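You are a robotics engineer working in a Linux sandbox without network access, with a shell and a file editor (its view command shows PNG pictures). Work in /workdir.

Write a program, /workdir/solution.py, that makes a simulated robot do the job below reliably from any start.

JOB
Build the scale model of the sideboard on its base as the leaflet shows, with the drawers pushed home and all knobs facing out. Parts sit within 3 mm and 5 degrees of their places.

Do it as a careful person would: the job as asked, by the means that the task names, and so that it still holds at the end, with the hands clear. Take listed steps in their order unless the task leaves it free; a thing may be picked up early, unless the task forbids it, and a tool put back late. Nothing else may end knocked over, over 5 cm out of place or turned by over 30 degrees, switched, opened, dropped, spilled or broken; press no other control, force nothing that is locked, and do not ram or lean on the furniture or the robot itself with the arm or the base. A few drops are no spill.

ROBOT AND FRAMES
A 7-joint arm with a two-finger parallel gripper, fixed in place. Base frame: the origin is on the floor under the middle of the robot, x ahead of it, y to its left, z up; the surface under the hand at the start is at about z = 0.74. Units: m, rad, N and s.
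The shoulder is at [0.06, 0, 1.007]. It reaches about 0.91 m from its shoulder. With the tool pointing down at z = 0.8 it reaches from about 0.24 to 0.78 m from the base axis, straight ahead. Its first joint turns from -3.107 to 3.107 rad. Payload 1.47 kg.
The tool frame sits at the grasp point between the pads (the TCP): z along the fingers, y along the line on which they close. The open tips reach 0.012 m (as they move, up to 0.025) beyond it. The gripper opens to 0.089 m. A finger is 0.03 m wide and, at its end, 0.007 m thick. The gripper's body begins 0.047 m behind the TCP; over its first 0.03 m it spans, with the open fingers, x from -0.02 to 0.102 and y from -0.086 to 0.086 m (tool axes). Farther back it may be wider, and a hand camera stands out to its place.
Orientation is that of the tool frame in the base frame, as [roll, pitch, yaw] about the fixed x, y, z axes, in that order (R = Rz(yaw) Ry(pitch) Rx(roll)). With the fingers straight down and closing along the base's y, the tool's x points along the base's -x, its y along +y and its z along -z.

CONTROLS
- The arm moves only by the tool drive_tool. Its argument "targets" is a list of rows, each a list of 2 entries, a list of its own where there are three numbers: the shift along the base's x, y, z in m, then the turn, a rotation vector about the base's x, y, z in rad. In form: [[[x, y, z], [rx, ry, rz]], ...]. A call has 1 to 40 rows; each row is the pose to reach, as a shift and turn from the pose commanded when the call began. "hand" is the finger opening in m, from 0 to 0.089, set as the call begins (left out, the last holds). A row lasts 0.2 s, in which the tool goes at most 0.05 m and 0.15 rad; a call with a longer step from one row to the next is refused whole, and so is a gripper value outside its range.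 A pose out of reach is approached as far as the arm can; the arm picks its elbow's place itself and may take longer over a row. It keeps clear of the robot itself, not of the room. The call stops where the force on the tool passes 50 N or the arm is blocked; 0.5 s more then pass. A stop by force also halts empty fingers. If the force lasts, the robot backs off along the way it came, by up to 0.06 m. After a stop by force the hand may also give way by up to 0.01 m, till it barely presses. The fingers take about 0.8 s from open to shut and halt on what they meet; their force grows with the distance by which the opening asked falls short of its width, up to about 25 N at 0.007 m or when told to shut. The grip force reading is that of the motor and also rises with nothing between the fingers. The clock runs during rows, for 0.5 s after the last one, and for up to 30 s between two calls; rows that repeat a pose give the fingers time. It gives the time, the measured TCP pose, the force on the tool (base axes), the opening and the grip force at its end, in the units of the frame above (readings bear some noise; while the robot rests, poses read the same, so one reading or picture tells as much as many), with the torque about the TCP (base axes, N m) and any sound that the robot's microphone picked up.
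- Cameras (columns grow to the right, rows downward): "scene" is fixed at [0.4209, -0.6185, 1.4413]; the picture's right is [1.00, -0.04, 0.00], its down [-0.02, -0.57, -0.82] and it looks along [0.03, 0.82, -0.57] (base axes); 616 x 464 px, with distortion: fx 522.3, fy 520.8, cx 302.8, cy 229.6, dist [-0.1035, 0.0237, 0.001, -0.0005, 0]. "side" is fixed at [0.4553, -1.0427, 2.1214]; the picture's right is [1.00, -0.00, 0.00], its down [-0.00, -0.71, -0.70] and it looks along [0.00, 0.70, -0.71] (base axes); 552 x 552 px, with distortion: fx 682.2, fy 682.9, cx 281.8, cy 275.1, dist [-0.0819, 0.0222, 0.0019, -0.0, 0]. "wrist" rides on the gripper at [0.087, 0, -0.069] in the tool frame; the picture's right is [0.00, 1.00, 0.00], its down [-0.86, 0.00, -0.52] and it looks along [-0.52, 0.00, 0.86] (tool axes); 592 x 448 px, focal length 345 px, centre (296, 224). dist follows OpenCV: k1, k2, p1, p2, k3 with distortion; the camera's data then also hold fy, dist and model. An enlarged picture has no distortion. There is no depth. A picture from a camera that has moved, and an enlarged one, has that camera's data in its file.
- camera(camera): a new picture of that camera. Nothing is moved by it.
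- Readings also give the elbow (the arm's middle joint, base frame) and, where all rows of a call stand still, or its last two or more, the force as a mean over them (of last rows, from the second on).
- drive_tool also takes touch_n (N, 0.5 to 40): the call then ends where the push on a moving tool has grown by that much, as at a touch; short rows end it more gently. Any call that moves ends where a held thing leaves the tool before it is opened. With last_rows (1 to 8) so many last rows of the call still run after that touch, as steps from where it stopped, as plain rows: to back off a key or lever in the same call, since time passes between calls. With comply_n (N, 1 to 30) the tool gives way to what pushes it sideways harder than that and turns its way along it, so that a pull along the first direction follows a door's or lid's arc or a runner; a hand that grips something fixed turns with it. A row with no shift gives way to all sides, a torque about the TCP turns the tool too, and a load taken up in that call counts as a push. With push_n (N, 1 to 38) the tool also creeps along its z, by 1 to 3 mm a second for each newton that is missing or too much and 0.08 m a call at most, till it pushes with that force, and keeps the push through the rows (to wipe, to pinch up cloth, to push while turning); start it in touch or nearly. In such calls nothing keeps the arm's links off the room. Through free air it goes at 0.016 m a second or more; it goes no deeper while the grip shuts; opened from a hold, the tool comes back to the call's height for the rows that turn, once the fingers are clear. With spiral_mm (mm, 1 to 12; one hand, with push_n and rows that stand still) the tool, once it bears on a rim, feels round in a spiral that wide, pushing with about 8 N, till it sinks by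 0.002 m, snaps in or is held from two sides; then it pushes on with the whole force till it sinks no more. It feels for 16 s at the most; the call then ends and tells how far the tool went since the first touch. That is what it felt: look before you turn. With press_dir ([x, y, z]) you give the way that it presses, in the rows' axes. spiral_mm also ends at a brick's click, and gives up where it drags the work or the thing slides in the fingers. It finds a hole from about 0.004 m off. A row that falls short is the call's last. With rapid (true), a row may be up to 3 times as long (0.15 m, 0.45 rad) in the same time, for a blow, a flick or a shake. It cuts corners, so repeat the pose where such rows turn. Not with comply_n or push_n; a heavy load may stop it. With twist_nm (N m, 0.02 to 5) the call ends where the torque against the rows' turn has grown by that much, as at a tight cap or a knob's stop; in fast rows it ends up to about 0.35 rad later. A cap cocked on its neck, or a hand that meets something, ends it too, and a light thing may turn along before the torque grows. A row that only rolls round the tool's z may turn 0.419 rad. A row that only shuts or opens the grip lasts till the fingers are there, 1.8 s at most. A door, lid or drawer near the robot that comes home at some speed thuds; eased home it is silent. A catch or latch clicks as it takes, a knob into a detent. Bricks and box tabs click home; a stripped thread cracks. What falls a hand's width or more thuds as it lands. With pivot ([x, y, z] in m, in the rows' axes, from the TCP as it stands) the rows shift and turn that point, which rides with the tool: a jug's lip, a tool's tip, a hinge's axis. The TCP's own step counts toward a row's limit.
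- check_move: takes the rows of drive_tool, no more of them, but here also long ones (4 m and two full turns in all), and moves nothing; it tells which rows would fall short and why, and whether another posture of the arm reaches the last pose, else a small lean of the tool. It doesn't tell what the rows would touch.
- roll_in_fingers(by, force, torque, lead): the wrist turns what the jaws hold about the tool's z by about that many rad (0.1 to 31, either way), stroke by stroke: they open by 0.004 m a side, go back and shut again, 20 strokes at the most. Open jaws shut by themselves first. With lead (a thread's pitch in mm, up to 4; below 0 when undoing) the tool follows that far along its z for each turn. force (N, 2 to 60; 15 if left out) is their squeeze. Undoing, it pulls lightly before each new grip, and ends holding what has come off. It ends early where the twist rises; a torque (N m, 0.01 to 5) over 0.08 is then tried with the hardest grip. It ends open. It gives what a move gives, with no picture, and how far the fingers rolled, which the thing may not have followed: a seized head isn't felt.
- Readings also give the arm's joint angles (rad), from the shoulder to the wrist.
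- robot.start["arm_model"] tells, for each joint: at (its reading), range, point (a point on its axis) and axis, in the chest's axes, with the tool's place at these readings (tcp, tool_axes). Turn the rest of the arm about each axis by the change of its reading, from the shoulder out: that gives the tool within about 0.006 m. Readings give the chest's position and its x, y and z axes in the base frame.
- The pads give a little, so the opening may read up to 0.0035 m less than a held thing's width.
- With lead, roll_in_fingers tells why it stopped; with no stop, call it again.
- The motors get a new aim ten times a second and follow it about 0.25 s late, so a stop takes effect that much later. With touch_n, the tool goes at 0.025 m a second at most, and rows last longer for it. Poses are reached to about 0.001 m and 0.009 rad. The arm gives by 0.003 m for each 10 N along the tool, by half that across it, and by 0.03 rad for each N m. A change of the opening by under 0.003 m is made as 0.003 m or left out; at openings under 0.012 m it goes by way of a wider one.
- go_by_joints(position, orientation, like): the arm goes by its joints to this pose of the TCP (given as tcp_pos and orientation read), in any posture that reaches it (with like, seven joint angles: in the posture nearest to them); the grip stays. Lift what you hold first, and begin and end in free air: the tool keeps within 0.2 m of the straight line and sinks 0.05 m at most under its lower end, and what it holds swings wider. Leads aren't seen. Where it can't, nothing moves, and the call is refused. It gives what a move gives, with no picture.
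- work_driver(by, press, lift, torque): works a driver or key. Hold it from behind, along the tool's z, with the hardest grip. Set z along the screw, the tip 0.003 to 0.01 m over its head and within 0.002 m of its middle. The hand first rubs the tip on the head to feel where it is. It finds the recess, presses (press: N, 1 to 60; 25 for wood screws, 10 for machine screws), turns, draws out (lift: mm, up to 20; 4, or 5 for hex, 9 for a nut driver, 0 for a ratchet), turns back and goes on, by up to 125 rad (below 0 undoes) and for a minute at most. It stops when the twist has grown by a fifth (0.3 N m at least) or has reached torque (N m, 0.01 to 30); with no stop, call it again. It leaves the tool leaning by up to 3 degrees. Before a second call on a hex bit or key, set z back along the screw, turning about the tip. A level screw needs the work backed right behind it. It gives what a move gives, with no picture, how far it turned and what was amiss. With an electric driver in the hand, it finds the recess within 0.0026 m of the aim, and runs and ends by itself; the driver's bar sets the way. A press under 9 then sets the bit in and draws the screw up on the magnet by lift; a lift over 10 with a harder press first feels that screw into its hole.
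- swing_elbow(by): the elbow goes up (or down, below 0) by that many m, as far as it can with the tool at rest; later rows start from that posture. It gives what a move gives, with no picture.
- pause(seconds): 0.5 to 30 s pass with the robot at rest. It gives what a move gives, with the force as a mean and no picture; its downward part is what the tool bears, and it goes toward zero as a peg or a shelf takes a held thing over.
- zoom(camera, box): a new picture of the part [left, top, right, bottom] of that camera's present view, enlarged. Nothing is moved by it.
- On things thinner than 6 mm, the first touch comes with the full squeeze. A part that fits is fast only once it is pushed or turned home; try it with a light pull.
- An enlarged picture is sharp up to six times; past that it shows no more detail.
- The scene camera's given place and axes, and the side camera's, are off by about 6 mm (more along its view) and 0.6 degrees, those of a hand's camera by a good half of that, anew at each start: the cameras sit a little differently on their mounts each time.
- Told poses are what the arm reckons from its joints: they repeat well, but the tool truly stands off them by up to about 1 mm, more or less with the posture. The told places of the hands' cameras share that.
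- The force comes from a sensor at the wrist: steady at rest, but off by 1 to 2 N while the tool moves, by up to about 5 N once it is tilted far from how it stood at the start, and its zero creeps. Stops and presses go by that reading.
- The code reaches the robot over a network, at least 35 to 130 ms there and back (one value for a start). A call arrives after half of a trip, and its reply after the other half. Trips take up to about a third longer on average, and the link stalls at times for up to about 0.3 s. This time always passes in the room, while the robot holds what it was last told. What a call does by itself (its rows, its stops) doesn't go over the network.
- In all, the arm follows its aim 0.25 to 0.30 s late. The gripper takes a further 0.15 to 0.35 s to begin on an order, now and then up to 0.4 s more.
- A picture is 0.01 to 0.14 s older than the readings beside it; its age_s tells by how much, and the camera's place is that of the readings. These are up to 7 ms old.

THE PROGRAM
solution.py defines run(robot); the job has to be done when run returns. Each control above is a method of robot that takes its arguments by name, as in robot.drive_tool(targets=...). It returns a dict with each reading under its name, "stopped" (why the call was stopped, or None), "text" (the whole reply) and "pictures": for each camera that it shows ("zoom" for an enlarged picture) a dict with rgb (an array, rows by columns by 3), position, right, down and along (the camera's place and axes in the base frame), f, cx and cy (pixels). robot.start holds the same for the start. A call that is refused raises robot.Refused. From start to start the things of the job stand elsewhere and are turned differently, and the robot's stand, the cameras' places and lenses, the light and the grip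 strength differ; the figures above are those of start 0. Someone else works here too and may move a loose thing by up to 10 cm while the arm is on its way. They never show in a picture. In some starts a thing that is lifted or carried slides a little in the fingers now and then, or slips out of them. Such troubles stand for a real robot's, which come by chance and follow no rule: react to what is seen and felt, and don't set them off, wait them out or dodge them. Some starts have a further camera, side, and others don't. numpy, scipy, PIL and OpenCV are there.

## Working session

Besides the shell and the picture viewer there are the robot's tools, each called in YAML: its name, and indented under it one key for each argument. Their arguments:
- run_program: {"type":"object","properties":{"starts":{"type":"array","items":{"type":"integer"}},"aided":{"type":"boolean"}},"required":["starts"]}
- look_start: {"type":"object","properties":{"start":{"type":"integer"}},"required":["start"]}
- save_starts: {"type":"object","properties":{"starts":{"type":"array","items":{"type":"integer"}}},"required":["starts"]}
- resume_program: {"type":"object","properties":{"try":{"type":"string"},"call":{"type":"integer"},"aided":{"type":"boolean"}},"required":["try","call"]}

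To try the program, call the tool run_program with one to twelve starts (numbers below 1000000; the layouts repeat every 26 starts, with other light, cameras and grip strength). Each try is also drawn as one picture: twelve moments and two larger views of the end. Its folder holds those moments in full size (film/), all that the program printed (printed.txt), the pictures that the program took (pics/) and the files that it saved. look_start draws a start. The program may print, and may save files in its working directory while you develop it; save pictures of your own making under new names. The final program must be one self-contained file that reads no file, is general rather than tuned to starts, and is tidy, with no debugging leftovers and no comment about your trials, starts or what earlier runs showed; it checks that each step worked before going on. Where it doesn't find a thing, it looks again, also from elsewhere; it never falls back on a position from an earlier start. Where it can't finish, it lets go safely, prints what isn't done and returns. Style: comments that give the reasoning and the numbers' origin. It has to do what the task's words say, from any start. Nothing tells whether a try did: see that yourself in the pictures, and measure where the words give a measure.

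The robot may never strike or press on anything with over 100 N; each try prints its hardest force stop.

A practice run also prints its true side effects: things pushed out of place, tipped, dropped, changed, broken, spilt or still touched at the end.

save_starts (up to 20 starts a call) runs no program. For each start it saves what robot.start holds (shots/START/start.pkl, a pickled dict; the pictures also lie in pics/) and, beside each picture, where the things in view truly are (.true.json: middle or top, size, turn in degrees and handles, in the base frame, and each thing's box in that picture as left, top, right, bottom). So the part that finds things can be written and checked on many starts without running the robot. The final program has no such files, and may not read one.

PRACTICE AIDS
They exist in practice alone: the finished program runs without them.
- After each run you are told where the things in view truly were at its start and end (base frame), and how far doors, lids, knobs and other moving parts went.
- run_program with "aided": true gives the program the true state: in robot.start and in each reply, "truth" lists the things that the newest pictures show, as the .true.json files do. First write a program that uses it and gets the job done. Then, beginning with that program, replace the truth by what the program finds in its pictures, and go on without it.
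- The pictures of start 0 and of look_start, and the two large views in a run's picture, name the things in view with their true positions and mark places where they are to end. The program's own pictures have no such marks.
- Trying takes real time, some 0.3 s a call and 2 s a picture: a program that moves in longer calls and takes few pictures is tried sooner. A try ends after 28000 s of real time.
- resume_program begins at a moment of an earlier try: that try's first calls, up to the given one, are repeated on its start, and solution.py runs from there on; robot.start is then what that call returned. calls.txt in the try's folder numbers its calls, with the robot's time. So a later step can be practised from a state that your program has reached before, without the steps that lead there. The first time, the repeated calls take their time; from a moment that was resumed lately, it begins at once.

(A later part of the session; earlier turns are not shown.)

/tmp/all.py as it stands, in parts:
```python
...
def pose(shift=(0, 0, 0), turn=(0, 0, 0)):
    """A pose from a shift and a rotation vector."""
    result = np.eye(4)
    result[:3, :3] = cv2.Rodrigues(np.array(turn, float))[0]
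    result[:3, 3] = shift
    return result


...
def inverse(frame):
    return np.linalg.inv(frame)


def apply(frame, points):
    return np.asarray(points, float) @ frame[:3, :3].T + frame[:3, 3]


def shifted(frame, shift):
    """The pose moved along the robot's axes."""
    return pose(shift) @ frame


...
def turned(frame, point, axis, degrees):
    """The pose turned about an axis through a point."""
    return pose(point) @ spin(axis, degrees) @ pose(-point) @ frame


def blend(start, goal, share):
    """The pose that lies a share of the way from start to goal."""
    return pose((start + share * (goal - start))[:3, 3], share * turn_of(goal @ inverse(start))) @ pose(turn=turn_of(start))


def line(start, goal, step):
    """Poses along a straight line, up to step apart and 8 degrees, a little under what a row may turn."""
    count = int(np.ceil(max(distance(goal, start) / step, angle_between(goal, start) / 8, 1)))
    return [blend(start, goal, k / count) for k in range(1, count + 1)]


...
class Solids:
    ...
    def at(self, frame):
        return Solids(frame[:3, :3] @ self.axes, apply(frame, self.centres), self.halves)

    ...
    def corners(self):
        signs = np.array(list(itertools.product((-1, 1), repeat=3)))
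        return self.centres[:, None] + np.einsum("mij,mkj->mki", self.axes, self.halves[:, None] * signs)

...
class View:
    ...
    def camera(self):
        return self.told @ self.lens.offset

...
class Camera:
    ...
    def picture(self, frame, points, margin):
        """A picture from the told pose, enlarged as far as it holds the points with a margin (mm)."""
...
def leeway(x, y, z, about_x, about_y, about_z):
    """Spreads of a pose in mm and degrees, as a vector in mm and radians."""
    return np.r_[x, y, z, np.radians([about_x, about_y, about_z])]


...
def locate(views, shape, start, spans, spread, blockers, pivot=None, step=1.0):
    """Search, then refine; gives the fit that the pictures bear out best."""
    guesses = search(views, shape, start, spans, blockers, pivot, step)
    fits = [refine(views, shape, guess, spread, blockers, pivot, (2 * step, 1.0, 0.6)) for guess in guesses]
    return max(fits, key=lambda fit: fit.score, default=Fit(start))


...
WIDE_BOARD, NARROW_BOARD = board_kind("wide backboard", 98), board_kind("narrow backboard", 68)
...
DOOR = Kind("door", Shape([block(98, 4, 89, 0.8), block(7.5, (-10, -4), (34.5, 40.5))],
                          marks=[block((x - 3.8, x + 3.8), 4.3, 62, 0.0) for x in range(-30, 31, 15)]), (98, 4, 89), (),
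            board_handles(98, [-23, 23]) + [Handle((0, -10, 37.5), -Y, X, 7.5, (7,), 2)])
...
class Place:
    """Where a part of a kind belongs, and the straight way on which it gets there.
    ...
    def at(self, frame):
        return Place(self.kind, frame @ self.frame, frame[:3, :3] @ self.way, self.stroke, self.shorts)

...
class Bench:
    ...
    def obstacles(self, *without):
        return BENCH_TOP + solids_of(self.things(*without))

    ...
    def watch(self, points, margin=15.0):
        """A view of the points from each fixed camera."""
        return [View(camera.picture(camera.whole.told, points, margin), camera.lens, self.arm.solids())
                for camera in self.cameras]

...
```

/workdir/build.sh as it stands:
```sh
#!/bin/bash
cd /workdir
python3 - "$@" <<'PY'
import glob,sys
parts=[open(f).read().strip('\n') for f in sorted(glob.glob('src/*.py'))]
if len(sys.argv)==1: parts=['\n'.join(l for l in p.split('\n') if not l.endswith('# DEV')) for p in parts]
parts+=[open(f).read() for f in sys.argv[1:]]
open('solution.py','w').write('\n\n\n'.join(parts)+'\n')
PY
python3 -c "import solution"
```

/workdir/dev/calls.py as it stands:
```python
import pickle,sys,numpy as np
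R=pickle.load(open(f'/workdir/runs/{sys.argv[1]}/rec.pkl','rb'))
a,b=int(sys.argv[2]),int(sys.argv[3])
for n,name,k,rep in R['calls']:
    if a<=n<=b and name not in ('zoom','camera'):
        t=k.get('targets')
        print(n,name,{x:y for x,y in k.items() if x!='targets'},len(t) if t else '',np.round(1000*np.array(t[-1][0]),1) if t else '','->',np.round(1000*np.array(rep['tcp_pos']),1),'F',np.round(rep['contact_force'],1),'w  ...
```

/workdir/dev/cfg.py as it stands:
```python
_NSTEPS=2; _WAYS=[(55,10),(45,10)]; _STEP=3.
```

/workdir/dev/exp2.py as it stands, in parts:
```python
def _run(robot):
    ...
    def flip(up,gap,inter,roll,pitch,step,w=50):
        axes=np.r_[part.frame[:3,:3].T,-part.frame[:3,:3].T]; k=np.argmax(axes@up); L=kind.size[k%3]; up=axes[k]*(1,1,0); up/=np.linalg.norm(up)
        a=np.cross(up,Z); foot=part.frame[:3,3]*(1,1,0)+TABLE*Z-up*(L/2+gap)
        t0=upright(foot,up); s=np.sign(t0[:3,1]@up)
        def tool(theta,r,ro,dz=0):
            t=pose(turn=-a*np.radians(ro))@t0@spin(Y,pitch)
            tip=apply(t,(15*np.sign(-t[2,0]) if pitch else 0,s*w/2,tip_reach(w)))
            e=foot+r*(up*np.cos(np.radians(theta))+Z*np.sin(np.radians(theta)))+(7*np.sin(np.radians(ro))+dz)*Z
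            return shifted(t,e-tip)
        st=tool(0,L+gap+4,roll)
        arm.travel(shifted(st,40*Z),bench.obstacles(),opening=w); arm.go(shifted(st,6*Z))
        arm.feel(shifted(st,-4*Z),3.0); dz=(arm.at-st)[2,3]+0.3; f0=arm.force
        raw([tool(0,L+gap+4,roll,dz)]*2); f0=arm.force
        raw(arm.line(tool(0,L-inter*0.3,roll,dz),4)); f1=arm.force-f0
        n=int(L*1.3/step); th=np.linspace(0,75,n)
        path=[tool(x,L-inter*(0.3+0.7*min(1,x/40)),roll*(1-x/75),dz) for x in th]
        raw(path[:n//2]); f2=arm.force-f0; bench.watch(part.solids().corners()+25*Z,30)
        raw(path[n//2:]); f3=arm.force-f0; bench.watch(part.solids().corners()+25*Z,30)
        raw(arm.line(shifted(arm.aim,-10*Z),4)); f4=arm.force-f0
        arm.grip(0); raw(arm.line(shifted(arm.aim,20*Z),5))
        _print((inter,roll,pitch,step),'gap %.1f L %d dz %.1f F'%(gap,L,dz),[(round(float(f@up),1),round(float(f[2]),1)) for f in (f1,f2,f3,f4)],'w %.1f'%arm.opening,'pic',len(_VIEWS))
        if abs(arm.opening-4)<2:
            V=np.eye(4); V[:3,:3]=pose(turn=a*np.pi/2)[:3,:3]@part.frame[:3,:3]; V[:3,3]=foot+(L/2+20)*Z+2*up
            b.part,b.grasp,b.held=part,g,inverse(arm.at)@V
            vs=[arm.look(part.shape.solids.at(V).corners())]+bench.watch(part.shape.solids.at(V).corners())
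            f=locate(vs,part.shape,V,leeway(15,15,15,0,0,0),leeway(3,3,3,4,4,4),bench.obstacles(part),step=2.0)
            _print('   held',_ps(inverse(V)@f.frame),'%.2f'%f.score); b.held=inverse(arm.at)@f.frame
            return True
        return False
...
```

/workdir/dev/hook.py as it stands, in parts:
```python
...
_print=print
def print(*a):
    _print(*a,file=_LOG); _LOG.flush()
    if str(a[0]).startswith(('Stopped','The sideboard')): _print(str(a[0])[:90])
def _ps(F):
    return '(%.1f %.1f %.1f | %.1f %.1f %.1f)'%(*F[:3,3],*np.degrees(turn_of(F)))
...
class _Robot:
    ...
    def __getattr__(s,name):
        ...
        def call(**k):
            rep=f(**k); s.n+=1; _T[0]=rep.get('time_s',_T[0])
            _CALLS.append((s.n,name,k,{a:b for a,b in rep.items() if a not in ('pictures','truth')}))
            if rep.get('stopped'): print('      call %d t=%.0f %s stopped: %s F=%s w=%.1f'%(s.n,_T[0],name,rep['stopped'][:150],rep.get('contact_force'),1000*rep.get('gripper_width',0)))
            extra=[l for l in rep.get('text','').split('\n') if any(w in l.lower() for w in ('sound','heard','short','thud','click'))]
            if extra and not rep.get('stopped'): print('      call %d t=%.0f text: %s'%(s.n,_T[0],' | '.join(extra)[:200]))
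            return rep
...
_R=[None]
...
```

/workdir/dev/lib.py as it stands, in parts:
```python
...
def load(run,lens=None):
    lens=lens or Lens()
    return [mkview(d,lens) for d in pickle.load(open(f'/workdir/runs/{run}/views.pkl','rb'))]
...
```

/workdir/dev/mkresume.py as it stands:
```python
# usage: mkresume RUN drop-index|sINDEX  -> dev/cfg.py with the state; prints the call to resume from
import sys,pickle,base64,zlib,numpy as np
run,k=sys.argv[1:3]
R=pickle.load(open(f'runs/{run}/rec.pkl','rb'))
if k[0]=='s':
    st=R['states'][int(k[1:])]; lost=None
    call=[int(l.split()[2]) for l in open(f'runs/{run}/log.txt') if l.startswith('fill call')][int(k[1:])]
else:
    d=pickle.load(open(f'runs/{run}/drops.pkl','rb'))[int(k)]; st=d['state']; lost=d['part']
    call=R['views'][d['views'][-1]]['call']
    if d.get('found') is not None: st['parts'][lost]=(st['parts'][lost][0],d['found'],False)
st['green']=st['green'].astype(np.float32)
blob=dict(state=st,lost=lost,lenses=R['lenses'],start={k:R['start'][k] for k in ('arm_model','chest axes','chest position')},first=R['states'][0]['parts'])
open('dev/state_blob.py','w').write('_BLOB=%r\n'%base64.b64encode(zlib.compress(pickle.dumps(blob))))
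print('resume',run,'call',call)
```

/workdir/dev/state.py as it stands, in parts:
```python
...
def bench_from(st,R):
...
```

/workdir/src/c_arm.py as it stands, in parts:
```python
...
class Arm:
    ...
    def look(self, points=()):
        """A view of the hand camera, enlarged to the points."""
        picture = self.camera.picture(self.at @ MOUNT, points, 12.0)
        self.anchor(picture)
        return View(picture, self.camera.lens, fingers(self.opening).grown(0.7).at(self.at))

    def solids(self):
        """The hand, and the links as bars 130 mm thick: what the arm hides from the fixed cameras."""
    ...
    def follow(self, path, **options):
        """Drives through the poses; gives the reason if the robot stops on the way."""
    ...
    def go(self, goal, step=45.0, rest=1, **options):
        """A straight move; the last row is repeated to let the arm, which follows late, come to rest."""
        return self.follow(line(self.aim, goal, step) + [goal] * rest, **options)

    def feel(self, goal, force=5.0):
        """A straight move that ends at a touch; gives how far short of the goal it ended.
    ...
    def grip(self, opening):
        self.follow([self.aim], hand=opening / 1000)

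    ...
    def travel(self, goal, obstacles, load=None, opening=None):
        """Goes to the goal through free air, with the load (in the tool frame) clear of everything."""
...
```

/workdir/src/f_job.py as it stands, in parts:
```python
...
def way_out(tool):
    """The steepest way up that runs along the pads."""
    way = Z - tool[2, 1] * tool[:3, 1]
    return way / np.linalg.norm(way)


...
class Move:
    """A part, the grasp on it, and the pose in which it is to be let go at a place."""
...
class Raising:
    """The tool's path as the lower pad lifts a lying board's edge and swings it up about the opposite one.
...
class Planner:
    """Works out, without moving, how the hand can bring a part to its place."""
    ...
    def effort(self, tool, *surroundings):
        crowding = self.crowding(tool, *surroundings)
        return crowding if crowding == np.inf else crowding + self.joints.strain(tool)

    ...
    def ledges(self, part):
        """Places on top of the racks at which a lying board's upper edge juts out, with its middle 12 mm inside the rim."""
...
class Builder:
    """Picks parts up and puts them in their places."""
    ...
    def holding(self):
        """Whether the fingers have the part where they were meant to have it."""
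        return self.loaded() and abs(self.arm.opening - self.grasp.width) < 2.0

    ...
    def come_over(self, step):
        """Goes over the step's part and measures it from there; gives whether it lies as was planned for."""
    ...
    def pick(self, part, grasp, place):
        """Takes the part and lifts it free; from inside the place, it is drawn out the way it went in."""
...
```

resume_program:
  try: "036_start130"
  call: 284

```text
start 130: the program ran to its end; ended at 450 s after 5 calls; force stops 0; side effects: none; picture: runs/043_start130/film.png
truly, at the start (base frame, m): model end middle [-0.001, 0.512, 0.8], turned -50.0 degrees; model divider middle [-0.03, 0.547, 0.8], turned -50.0 degrees; model divider middle [0.029, 0.476, 0.8], turned -50.0 degrees; model divider middle [0.089, 0.406, 0.8], turned -50.0 degrees; model end middle [0.059, 0.441, 0.8], turned 130.0 degrees; wide model shelf middle [0.105, 0.662, 0.761], turned -65.0 degrees; wide model backboard middle [0.622, 0.127, 0.793], turned -47.0 degrees; narrow model shelf middle [0.151, 0.563, 0.761], turned -65.0 degrees; narrow model backboard middle [0.566, 0.076, 0.793], turned -47.0 degrees; narrow model shelf middle [0.238, 0.603, 0.761], turned -65.0 degrees; narrow model backboard middle [0.594, 0.101, 0.793], turned -47.0 degrees; wide model shelf middle [0.192, 0.702, 0.761], turned -65.0 degrees; wide model backboard middle [0.65, 0.153, 0.793], turned -47.0 degrees; model drawer middle [0.705, -0.038, 0.76], turned -101.0 degrees; model drawer middle [0.824, 0.173, 0.76], turned 14.0 degrees; model drawer middle [0.609, 0.307, 0.76], turned 51.0 degrees
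truly, at the end (base frame, m): model end middle [0.292, 0.465, 0.817], turned -45.0 degrees; model divider middle [0.363, 0.394, 0.817], turned -45.0 degrees; model divider middle [0.414, 0.343, 0.817], turned -45.0 degrees; model divider middle [0.464, 0.292, 0.817], turned -45.0 degrees; model end middle [0.535, 0.221, 0.817], turned 135.0 degrees; wide model shelf middle [0.327, 0.43, 0.817], turned -45.0 degrees; wide model backboard middle [0.622, 0.127, 0.793], turned -47.0 degrees; narrow model shelf middle [0.388, 0.368, 0.817], turned -45.0 degrees; narrow model backboard middle [0.566, 0.076, 0.793], turned -47.0 degrees; narrow model shelf middle [0.439, 0.318, 0.817], turned -45.0 degrees; narrow model backboard middle [0.594, 0.101, 0.793], turned -47.0 degrees; wide model shelf middle [0.501, 0.256, 0.817], turned -45.0 degrees; wide model backboard middle [0.65, 0.153, 0.793], turned -47.0 degrees; model drawer middle [0.705, -0.038, 0.76], turned -101.0 degrees; model drawer middle [0.824, 0.173, 0.76], turned 14.0 degrees; model drawer middle [0.609, 0.307, 0.76], turned 51.0 degrees
Stopped: there is no free way for the hand
end t=450 cpu=11
```

```bash
cd /workdir && ./build.sh && cat > dev/t_ledge.py <<'E'
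from dev.state import *
for run in sys.argv[1:]:
    R=pickle.load(open(f'runs/{run}/rec.pkl','rb')); b=bench_from(R['states'][9],R); P=Planner(b.arm.joints,b)
    part=[p for p in b.parts if p.kind is WIDE_BOARD and not p.seated][0]; obs=b.obstacles(part); out=[]
    for pl in P.ledges(part):
        if pl.frame[2,1]>0: continue
        c={}
        for lean in (55,50,45):
            c[lean]=min(max(P.effort(t,(25.,),obs) for t in Raising(pl.frame,g,lean,10).corners) for g in part.kind.grasps if g.cost==0 and g.up[2]>0.9)
        out.append('%s %s'%(apply(inverse(b.base.frame),pl.frame[:3,3])[:2].round(),'/'.join('%.1f'%v for v in c.values())))
    print(run,'; '.join(out))
E
dev/py -m dev.t_ledge 036_start130 036_start131 036_start132 036_start133 035_start104 035_start109 035_start110
```

```text
036_start130 [-369. -215.] inf/inf/inf; [-308. -220.] inf/inf/inf; [-430. -210.] inf/inf/inf; [-267. -186.] inf/0.6/0.5; [-267. -186.] inf/0.6/0.5; [-267. -186.] inf/0.6/0.5; [-363. -140.] inf/inf/0.0; [-423. -135.] inf/inf/inf; [-302. -145.] inf/inf/0.0; [-464. -169.] inf/inf/inf; [-464. -169.] inf/inf/inf; [-464. -169.] inf/inf/inf
036_start131 [-357. -123.] inf/inf/inf; [-418. -127.] inf/inf/inf; [-296. -118.] inf/inf/inf; [-453. -167.] inf/inf/inf; [-453. -167.] inf/inf/inf; [-453. -167.] inf/inf/inf; [-352. -198.] inf/inf/inf; [-291. -194.] inf/inf/inf; [-412. -203.] inf/inf/inf; [-255. -154.] inf/inf/inf; [-255. -154.] inf/inf/inf; [-255. -154.] inf/inf/inf
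036_start132 [-352.  -99.] inf/inf/inf; [-412. -108.] inf/inf/inf; [-291.  -90.] inf/inf/0.0; [-444. -151.] inf/inf/inf; [-444. -151.] inf/inf/inf; [-444. -151.] inf/inf/inf; [-340. -174.] 0.8/0.8/0.7; [-280. -165.] 1.0/1.0/1.0; [-400. -183.] inf/inf/inf; [-248. -122.] inf/inf/inf; [-248. -122.] inf/inf/inf; [-248. -122.] inf/inf/inf
036_start133 [-323.  -80.] inf/inf/0.0; [-384.  -81.] inf/inf/0.0; [-262.  -78.] 0.5/0.0/0.0; [-421. -120.] 0.0/0.0/0.0; [-421. -120.] 0.0/0.0/0.0; [-421. -120.] 0.0/0.0/0.0; [-321. -156.] 0.5/0.5/0.5; [-260. -154.] inf/inf/inf; [-382. -157.] 0.4/0.4/0.4; [-223. -115.] inf/inf/inf; [-223. -115.] inf/inf/inf; [-223. -115.] inf/inf/inf
035_start104 [-368. -215.] inf/inf/inf; [-307. -220.] inf/inf/inf; [-429. -210.] inf/inf/inf; [-266. -185.] inf/1.0/0.8; [-266. -185.] inf/1.0/0.8; [-266. -185.] inf/1.0/0.8; [-362. -139.] inf/inf/0.0; [-423. -134.] inf/inf/inf; [-301. -144.] inf/inf/0.0; [-464. -169.] inf/inf/inf; [-464. -169.] inf/inf/inf; [-464. -169.] inf/inf/inf
035_start109 [-387.  -89.] inf/inf/inf; [-447.  -97.] inf/inf/inf; [-326.  -80.] inf/inf/inf; [-480. -139.] inf/inf/inf; [-480. -139.] inf/inf/inf; [-480. -139.] inf/inf/inf; [-377. -164.] 0.4/0.4/0.3; [-316. -156.] 0.5/0.5/0.5; [-437. -172.] 0.3/0.3/0.2; [-284. -113.] inf/inf/inf; [-284. -113.] inf/inf/inf; [-284. -113.] inf/inf/inf
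035_start110 [-358. -110.] inf/inf/inf; [-419. -117.] inf/inf/inf; [-298. -103.] inf/inf/0.4; [-452. -160.] inf/inf/inf; [-452. -160.] inf/inf/inf; [-452. -160.] inf/inf/inf; [-349. -186.] inf/inf/inf; [-289. -178.] 0.7/0.7/0.7; [-410. -193.] inf/inf/inf; [-256. -136.] inf/inf/inf; [-256. -136.] inf/inf/inf; [-256. -136.] inf/inf/inf
```

```bash
cd /workdir && dev/py dev/mkresume.py 036_start133 s9; ./build.sh dev/hook.py dev/state_blob.py dev/resume.py dev/cfg.py dev/exp4.py; dev/py -c "
import pickle
print(len(pickle.load(open('runs/036_start133/rec.pkl','rb'))['lenses']))"
```

```text
resume 036_start133 call 278
3
```

resume_program:
  try: "036_start133"
  call: 278

```text
start 133: the program ran to its end; ended at 506 s after 71 calls; force stops 0; side effects: none; picture: runs/044_start133/film.png
truly, at the start (base frame, m): model end middle [0.366, 0.269, 0.8], turned -88.0 degrees; model divider middle [0.365, 0.314, 0.8], turned -88.0 degrees; model divider middle [0.367, 0.222, 0.8], turned -88.0 degrees; model divider middle [0.37, 0.13, 0.8], turned -88.0 degrees; model end middle [0.369, 0.176, 0.8], turned 92.0 degrees; wide model shelf middle [0.554, 0.325, 0.761], turned -113.0 degrees; wide model backboard middle [0.448, -0.39, 0.793], turned -90.0 degrees; narrow model shelf middle [0.511, 0.225, 0.761], turned -113.0 degrees; narrow model backboard middle [0.372, -0.39, 0.793], turned -90.0 degrees; narrow model shelf middle [0.6, 0.188, 0.761], turned -113.0 degrees; narrow model backboard middle [0.41, -0.39, 0.793], turned -90.0 degrees; wide model shelf middle [0.642, 0.288, 0.761], turned -113.0 degrees; wide model backboard middle [0.486, -0.391, 0.793], turned -90.0 degrees; model drawer middle [0.59, -0.358, 0.76], turned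 113.0 degrees; model drawer middle [0.442, -0.566, 0.76], turned 73.0 degrees; model drawer middle [0.678, -0.521, 0.76], turned 150.0 degrees
truly, at the end (base frame, m): model end middle [0.485, 0.072, 0.817], turned -90.0 degrees; model divider middle [0.485, -0.172, 0.817], turned -90.0 degrees; model divider middle [0.485, -0.1, 0.817], turned -90.0 degrees; model divider middle [0.485, -0.028, 0.817], turned -90.0 degrees; model end middle [0.485, -0.272, 0.817], turned 90.0 degrees; wide model shelf middle [0.485, 0.023, 0.817], turned -90.0 degrees; wide model backboard middle [0.367, 0.222, 0.768], turned -89.0 degrees; narrow model shelf middle [0.485, -0.064, 0.817], turned -90.0 degrees; narrow model backboard middle [0.372, -0.39, 0.793], turned -90.0 degrees; narrow model shelf middle [0.485, -0.136, 0.817], turned -90.0 degrees; narrow model backboard middle [0.41, -0.39, 0.793], turned -90.0 degrees; wide model shelf middle [0.485, -0.223, 0.817], turned -90.0 degrees; wide model backboard middle [0.486, -0.391, 0.793], turned -90.0 degrees; model drawer middle [0.59, -0.358, 0.76], turned 113.0 degrees; model drawer middle [0.442, -0.566, 0.76], turned 73.0 degrees; model drawer middle [0.678, -0.521, 0.76], turned 150.0 degrees
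lean 55 cost 0.0 [ 52. 487. 783. -50. -35.  42.]
laid (-1.0 -1.5 -5.8 | 0.0 0.6 -0.0)
OK
lean 45 cost 0.0 [  29.  461.  783. -118.   21.   40.]
laid (-0.4 -1.2 -22.9 | 0.0 -0.2 0.0)
FAIL the fingers did not close on the wide backboard
The sideboard is built.
end t=506 cpu=6
```

```bash
cd /workdir && ls runs/044_start133/*.png; cp runs/044_start133/m0.png v/a.png; cp runs/044_start133/m1.png v/b.png; grep "^    #" runs/044_start133/log.txt | cut -c1-150
```

```text
runs/044_start133/film.png
runs/044_start133/m0.png
runs/044_start133/m1.png
    #0 come_over locate WIDE_BOARD pics [3] score 0.86 shown 44 d=(-0.2 -0.1 0.1 | -0.2 -0.0 -0.1)
    #1 come_over locate WIDE_BOARD pics [4] score 0.63 shown 63 d=(-1.7 -0.1 -7.5 | 0.0 0.7 0.2)
    #2 come_over locate WIDE_BOARD pics [4] score 0.94 shown 71 d=(-1.0 -1.5 -5.8 | -0.2 0.6 0.2)
    #3 come_over locate WIDE_BOARD pics [5] score 0.36 shown 62 d=(-0.9 -0.0 -6.6 | 0.1 -0.1 0.0)
    #4 come_over locate WIDE_BOARD pics [5] score 0.45 shown 68 d=(-0.8 -0.6 -5.9 | 0.4 0.1 0.2)
    #5 come_over locate WIDE_BOARD pics [5] score 0.85 shown 70 d=(-0.4 -1.2 -22.9 | -0.5 -0.2 0.0)
```

View /workdir/runs/044_start133/m0.png

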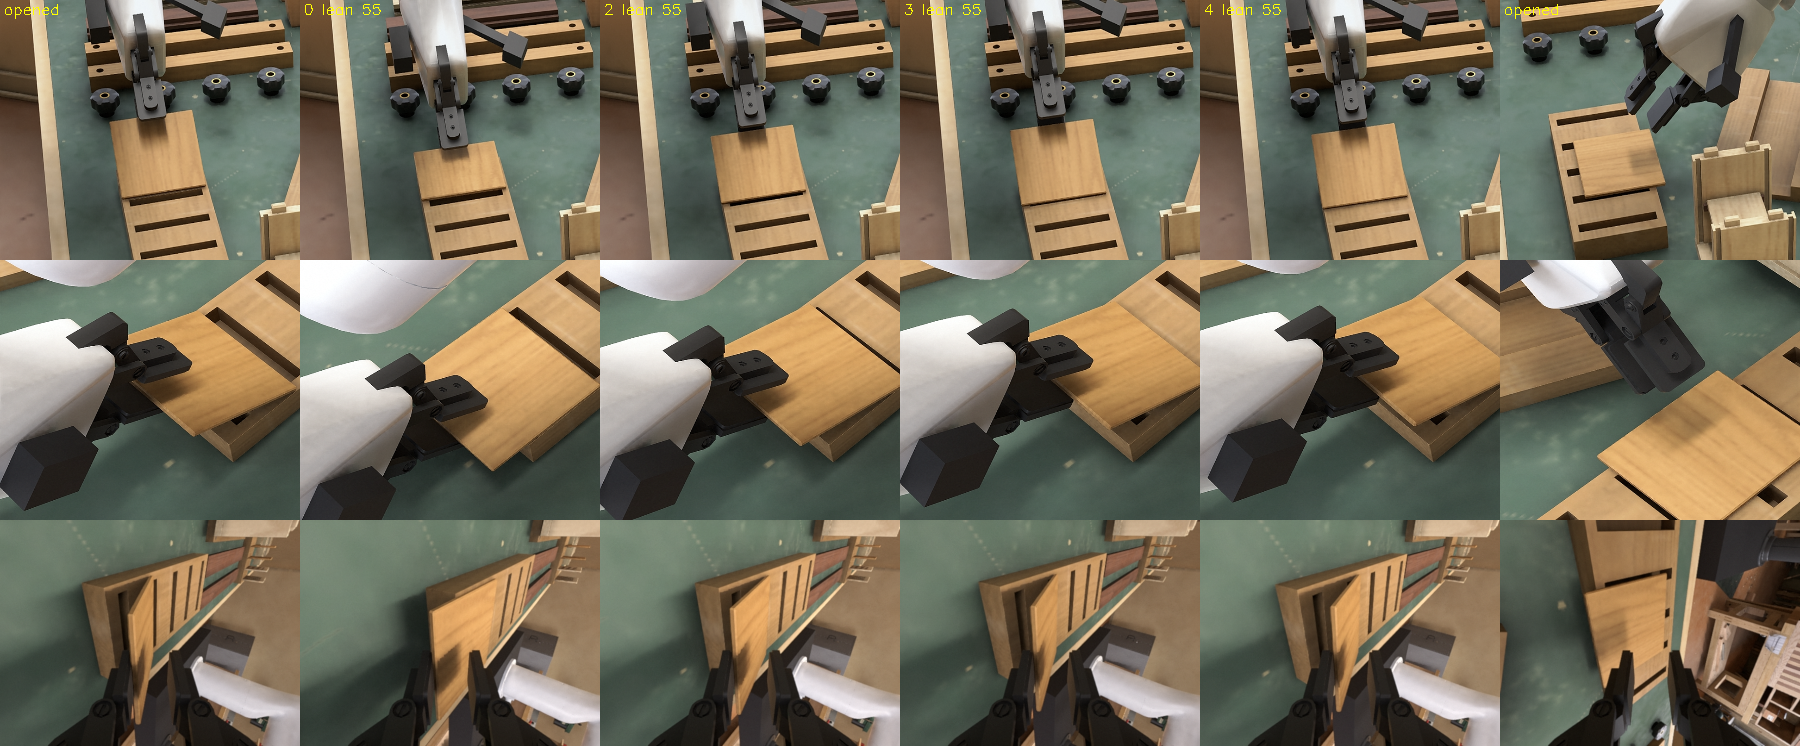

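View /workdir/runs/044_start133/m1.png

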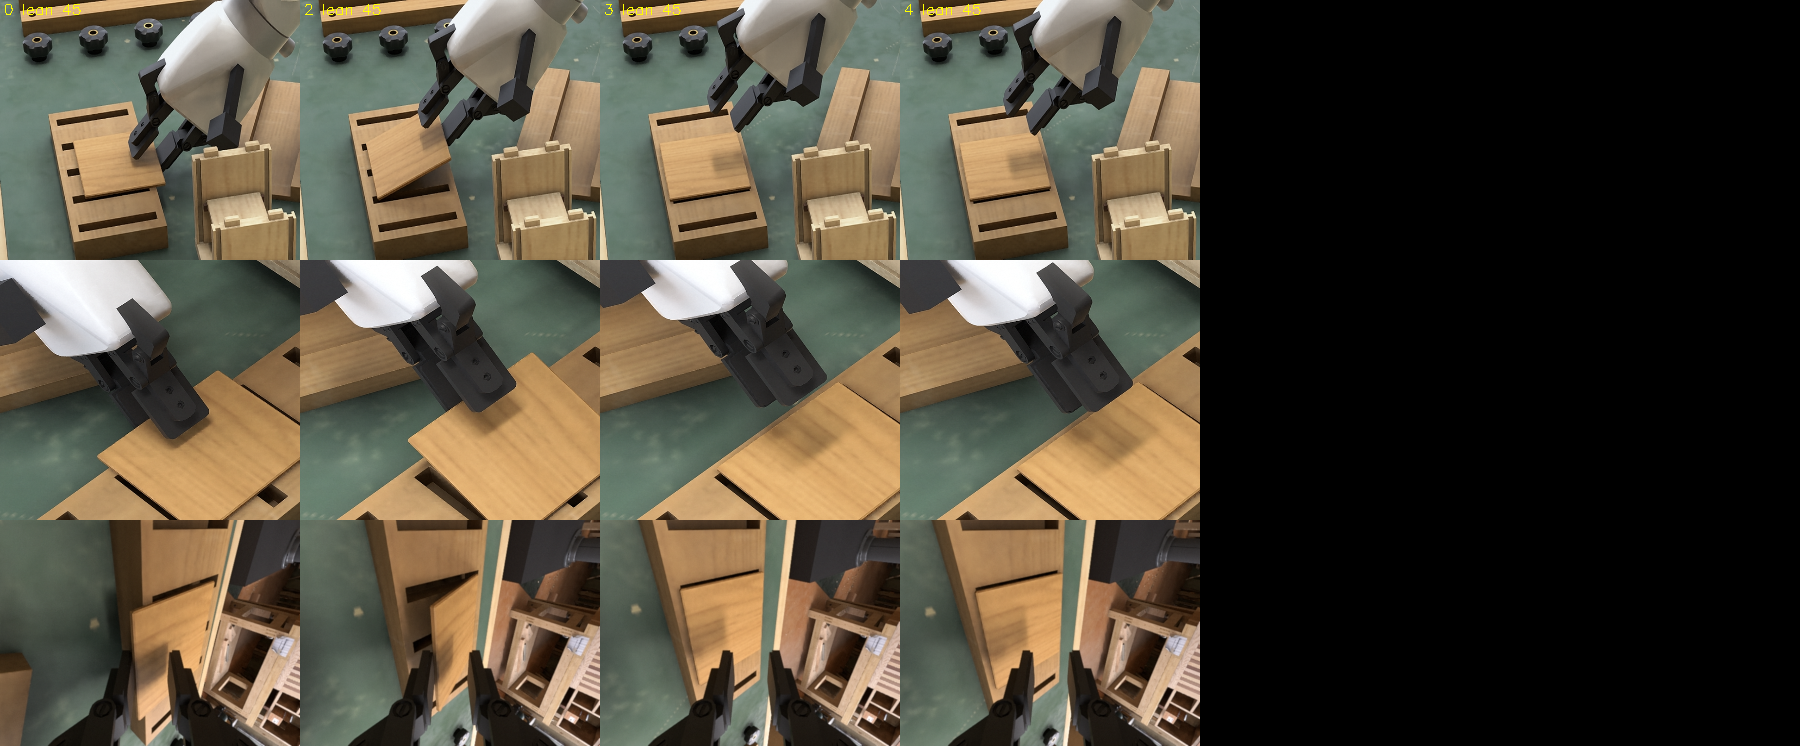

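```bash
cd /workdir && cat > dev/exp4.py <<'E'
# ---- dev: scoop experiment
def _exp(b):
    arm,bench,P=b.arm,b.bench,b.planner; far=Place(DOOR,pose((0,0,0)),-Z,10); ims=[]
    def say(*a): _print(*a); print('SAY',*a)
    def shot(p,txt=''):
        c=bench.cameras[-1]; im=cv2.resize(c.picture(c.whole.told,[p+(55,55,55),p-(55,55,40)],5)['rgb'],(260,260))
        im=np.vstack([im,cv2.resize(_R[0].camera(camera='wrist')['pictures']['wrist']['rgb'],(260,196))]); cv2.putText(im,txt,(3,14),0,0.5,(255,255,0),1); ims.append(im)
        cv2.imwrite('m.png',np.vstack([np.hstack(ims[i:i+6]+[0*im]*(6-len(ims[i:i+6]))) for i in range(0,len(ims),6)])[:,:,::-1])
    part=[p for p in bench.parts if p.kind is WIDE_BOARD][0]
    obs=bench.obstacles(part)
    def options(g,lean,under):
        opts=[]
        for pl in P.ledges(part):
            for turn in part.kind.alike:
                F=shifted(pl.frame,5*pl.frame[:3,2])@turn
                if (F[:3,:3]@g.up)@pl.frame[:3,2]<0.9: continue
                r=Raising(F,g,lean,under)
                opts.append((max(P.effort(t,(25.,),obs) for t in r.corners),F,r))
        return min(opts,key=lambda o:o[0])
    g=min((g for g in part.kind.grasps if g.cost==0),key=lambda g:P.effort(part.frame@g.tool,(4,16),obs)+options(g,55,10)[0])
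    b.come_over(Move(part,g,far,None,0)); b.pick(part,g,far)
    c,F,r=options(g,55,10)
    for lean,under in _WAYS:
        arm.travel(shifted(r.frame@inverse(b.held),30*Z),obs,part.shape.solids.at(b.held)); arm.go(shifted(arm.aim,-29.5*Z),8)
        # lower it flat while still pinched loosely
        arm.follow([t for leg in itertools.pairwise([arm.aim]+r.corners[-2::-1]) for t in line(*leg,5.)],hand=0.025); b.part=None; part.frame=F
        b.come_over(Move(part,g,far,None,0,r)); frame=part.frame
        up, normal = frame[:3, :3] @ g.up, frame[:3, 1] * np.sign(frame[2, 1])
        axis, slope = np.cross(up, normal), np.degrees(np.arctan2(up[2], normal[2]))
        edge=apply(frame,g.point)-2*normal; swing=90-lean-slope; a=np.radians(swing); gap=under*np.tan(a)+4/np.cos(a)
        start=turned(shifted(frame@g.tool,(g.depth-under)*up+gap/2*normal),edge,axis,swing)
        raised=turned(frame,edge-g.lever*up,axis,swing); closed=shifted(g.tool,(g.depth-under)*g.up); end=raised@closed
        mid=frame[:3,3]+20*Z+20*up
        arm.travel(shifted(start,35*way_out(start)),bench.obstacles(),opening=gap+10); arm.feel(start); f0=arm.force
        arm.grip(0.); w=[round(arm.opening,1)]; f=(arm.force-f0).round(1); shot(mid,'lean %d under %d'%(lean,under))
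        arm.go(blend(start,end,0.5),5); w.append(round(arm.opening,1))
        arm.go(end,5); arm.go(shifted(end,15*Z)); w.append(round(arm.opening,1)); shot(mid)
        b.part,b.grasp,b.held=part,g,inverse(closed); part.frame=arm.at@b.held
        say('lean',lean,'under',under,'laid',apply(inverse(F),frame[:3,3]).round(),'gap %.1f'%gap,w,f)
        if not b.holding(): return
        views=[arm.look(part.solids().corners())]+bench.watch(part.solids().corners())
        fit=locate(views,part.shape,part.frame,leeway(16,0,16,0,15,0),leeway(1,1,1,1,1,1),obs,arm.at@pose(20*Z))
        say('   held',_ps(inverse(part.frame)@fit.frame),round(fit.score,2),'up',g.up); b.held=inverse(arm.at)@fit.frame
Builder.build=_exp
E
echo "_NSTEPS=2; _WAYS=[(45,14),(45,6),(30,16),(30,8),(30,4),(20,10),(20,5),(12,6)]" > dev/cfg.py; ./build.sh dev/hook.py dev/state_blob.py dev/resume.py dev/cfg.py dev/exp4.py
```

```text
(no output)
```

resume_program:
  try: "036_start133"
  call: 278

```text
start 133: the program ran to its end; ended at 584 s after 113 calls; force stops 0; side effects: none; picture: runs/045_start133/film.png
truly, at the start (base frame, m): model end middle [0.366, 0.269, 0.8], turned -88.0 degrees; model divider middle [0.365, 0.314, 0.8], turned -88.0 degrees; model divider middle [0.367, 0.222, 0.8], turned -88.0 degrees; model divider middle [0.37, 0.13, 0.8], turned -88.0 degrees; model end middle [0.369, 0.176, 0.8], turned 92.0 degrees; wide model shelf middle [0.554, 0.325, 0.761], turned -113.0 degrees; wide model backboard middle [0.448, -0.39, 0.793], turned -90.0 degrees; narrow model shelf middle [0.511, 0.225, 0.761], turned -113.0 degrees; narrow model backboard middle [0.372, -0.39, 0.793], turned -90.0 degrees; narrow model shelf middle [0.6, 0.188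, 0.761], turned -113.0 degrees; narrow model backboard middle [0.41, -0.39, 0.793], turned -90.0 degrees; wide model shelf middle [0.642, 0.288, 0.761], turned -113.0 degrees; wide model backboard middle [0.486, -0.391, 0.793], turned -90.0 degrees; model drawer middle [0.59, -0.358, 0.76], turned 113.0 degrees; model drawer middle [0.442, -0.566, 0.76], turned 73.0 degrees; model drawer middle [0.678, -0.521, 0.76], turned 150.0 degrees
truly, at the end (base frame, m): model end middle [0.485, 0.072, 0.817], turned -90.0 degrees; model divider middle [0.485, -0.172, 0.817], turned -90.0 degrees; model divider middle [0.485, -0.1, 0.817], turned -90.0 degrees; model divider middle [0.485, -0.028, 0.817], turned -90.0 degrees; model end middle [0.485, -0.272, 0.817], turned 90.0 degrees; wide model shelf middle [0.485, 0.023, 0.817], turned -90.0 degrees; wide model backboard middle [0.367, 0.286, 0.768], turned 3.0 degrees; narrow model shelf middle [0.485, -0.064, 0.817], turned -90.0 degrees; narrow model backboard middle [0.372, -0.39, 0.793], turned -90.0 degrees; narrow model shelf middle [0.485, -0.136, 0.817], turned -90.0 degrees; narrow model backboard middle [0.41, -0.39, 0.793], turned -90.0 degrees; wide model shelf middle [0.485, -0.223, 0.817], turned -90.0 degrees; wide model backboard middle [0.486, -0.391, 0.793], turned -90.0 degrees; model drawer middle [0.59, -0.358, 0.76], turned 113.0 degrees; model drawer middle [0.442, -0.566, 0.76], turned 73.0 degrees; model drawer middle [0.678, -0.521, 0.76], turned 150.0 degrees
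lean 45 under 14 laid [-1. -0. -4.] gap 19.7 [18.4, 9.6, 4.0] [-0.3  0.9  7. ]
   held (0.2 0.2 4.8 | -0.2 0.4 0.2) 0.79 up [0. 0. 1.]
lean 45 under 6 laid [ 0. -0. -4.] gap 11.7 [12.0, 7.2, 4.0] [0.1 1.3 3.9]
   held (-0.2 -0.4 4.2 | -0.9 0.3 0.2) 0.78 up [0. 0. 1.]
lean 30 under 16 laid [-1. -1. -9.] gap 35.7 [28.0, 13.6, 4.0] [-0.9  2.3 11.1]
   held (-0.5 0.3 2.1 | -0.2 0.4 -0.2) 0.85 up [0. 0. 1.]
lean 30 under 8 laid [-1. -0. -5.] gap 21.9 [20.8, 10.0, 4.0] [-0.3  1.7  7.3]
   held (-0.2 -0.2 3.9 | -0.6 0.1 -0.0) 0.87 up [0. 0. 1.]
lean 30 under 4 laid [-0. -1. -6.] gap 14.9 [12.4, 6.0, 4.0] [0.  1.4 4. ]
   held (-0.2 -0.2 -0.4 | -0.9 0.3 -0.3) 0.62 up [0. 0. 1.]
Stopped: the part slipped out of the fingers
end t=584 cpu=8
```

```bash
cd /workdir && tail -5 runs/045_start133/log.txt | cut -c1-200; dev/py dev/calls.py 045_start133 105 113;  echo "_NSTEPS=2; _WAYS=[(20,10),(20,5),(12,6),(6,5),(3,3)]" > dev/cfg.py; ./build.sh dev/hook.py dev/state_blob.py dev/resume.py dev/cfg.py dev/exp4.py
```

```text
    #14 come_over locate WIDE_BOARD pics [24] score 0.36 shown 65 d=(0.2 -0.0 -4.7 | 0.0 -0.3 0.0)
    #15 come_over locate WIDE_BOARD pics [24] score 0.46 shown 65 d=(0.0 -0.5 -4.7 | -0.1 -0.3 0.9)
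    #16 come_over locate WIDE_BOARD pics [24] score 0.87 shown 72 d=(0.4 -0.6 -14.7 | -0.5 -0.3 0.4)
      call 112 t=582 drive_tool stopped: stopped in row 4: the held thing left the tool; the commanded pose is now the measured one F=[0.5, -1.2, -0.2] w=0.0
Stopped: the part slipped out of the fingers
105 drive_tool {'hand': 0.025} 5 [-1.1 41.8 29.3] -> [361.4 428.4 811.8] F [ 0.9 -1.9 -0.7] w 24.8 g 0.0 
107 drive_tool {'hand': np.float64(0.04917008772202433)} 9 [  2.2 -76.2   6.7] -> [363.6 353.  818.6] F [ 0.4 -1.3 -0.4] w 48.8 g 0.0 
108 drive_tool {'touch_n': 5.0} 17 [  0.4 -12.  -32.9] -> [364.2 340.6 785.6] F [ 0.2 -1.4 -0.4] w 48.8 g 0.0 
109 drive_tool {'hand': 0.0} 1 [0. 0. 0.] -> [364.7 343.8 790.1] F [0.5 1.9 8.2] w 10.4 g 28.1 
112 drive_tool {} 10 [  0.6 -20.1  38.5] -> [364.5 333.6 797.7] F [ 0.5 -1.2 -0.2] w 0.0 g 22.5 stopped in row 4: the held thing left the tool; th
113 drive_tool {} 8 [  0.   0. 280.] -> [ 364.   334.  1077.5] F [ 0.2 -1.3 -0.5] w 0.0 g 22.4 
```

resume_program:
  try: "036_start133"
  call: 278

```text
start 133: the program ran to its end; ended at 468 s after 20 calls; force stops 0; side effects: none; picture: runs/046_start133/film.png
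truly, at the start (base frame, m): model end middle [0.366, 0.269, 0.8], turned -88.0 degrees; model divider middle [0.365, 0.314, 0.8], turned -88.0 degrees; model divider middle [0.367, 0.222, 0.8], turned -88.0 degrees; model divider middle [0.37, 0.13, 0.8], turned -88.0 degrees; model end middle [0.369, 0.176, 0.8], turned 92.0 degrees; wide model shelf middle [0.554, 0.325, 0.761], turned -113.0 degrees; wide model backboard middle [0.448, -0.39, 0.793], turned -90.0 degrees; narrow model shelf middle [0.511, 0.225, 0.761], turned -113.0 degrees; narrow model backboard middle [0.372, -0.39, 0.793], turned -90.0 degrees; narrow model shelf middle [0.6, 0.188, 0.761], turned -113.0 degrees; narrow model backboard middle [0.41, -0.39, 0.793], turned -90.0 degrees; wide model shelf middle [0.642, 0.288, 0.761], turned -113.0 degrees; wide model backboard middle [0.486, -0.391, 0.793], turned -90.0 degrees; model drawer middle [0.59, -0.358, 0.76], turned 113.0 degrees; model drawer middle [0.442, -0.566, 0.76], turned 73.0 degrees; model drawer middle [0.678, -0.521, 0.76], turned 150.0 degrees
truly, at the end (base frame, m): model end middle [0.485, 0.072, 0.817], turned -90.0 degrees; model divider middle [0.485, -0.172, 0.817], turned -90.0 degrees; model divider middle [0.485, -0.1, 0.817], turned -90.0 degrees; model divider middle [0.485, -0.028, 0.817], turned -90.0 degrees; model end middle [0.485, -0.272, 0.817], turned 90.0 degrees; wide model shelf middle [0.485, 0.023, 0.817], turned -90.0 degrees; wide model backboard middle [0.367, 0.293, 0.768], turned 3.0 degrees; narrow model shelf middle [0.485, -0.064, 0.817], turned -90.0 degrees; narrow model backboard middle [0.372, -0.39, 0.793], turned -90.0 degrees; narrow model shelf middle [0.485, -0.136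, 0.817], turned -90.0 degrees; narrow model backboard middle [0.41, -0.39, 0.793], turned -90.0 degrees; wide model shelf middle [0.485, -0.223, 0.817], turned -90.0 degrees; wide model backboard middle [0.486, -0.391, 0.793], turned -90.0 degrees; model drawer middle [0.59, -0.358, 0.76], turned 113.0 degrees; model drawer middle [0.442, -0.566, 0.76], turned 73.0 degrees; model drawer middle [0.678, -0.521, 0.76], turned 150.0 degrees
Stopped: the part slipped out of the fingers
lution.py", line 2381, in run
    try: _run(_R[0])
         ~~~~^^^^^^^
  File "solution.py", line 2420, in _run
    arm.rise(TABLE+300)
    ~~~~~~~~^^^^^^^^^^^
  File "solution.py", line 853, in rise
    self.follow(path)
    ~~~~~~~~~~~^^^^^^
  File "solution.py", line 815, in follow
    raise Trouble("the part slipped out of the fingers")
<run_path>.Trouble: the part slipped out of the fingers

end t=468 cpu=3
```

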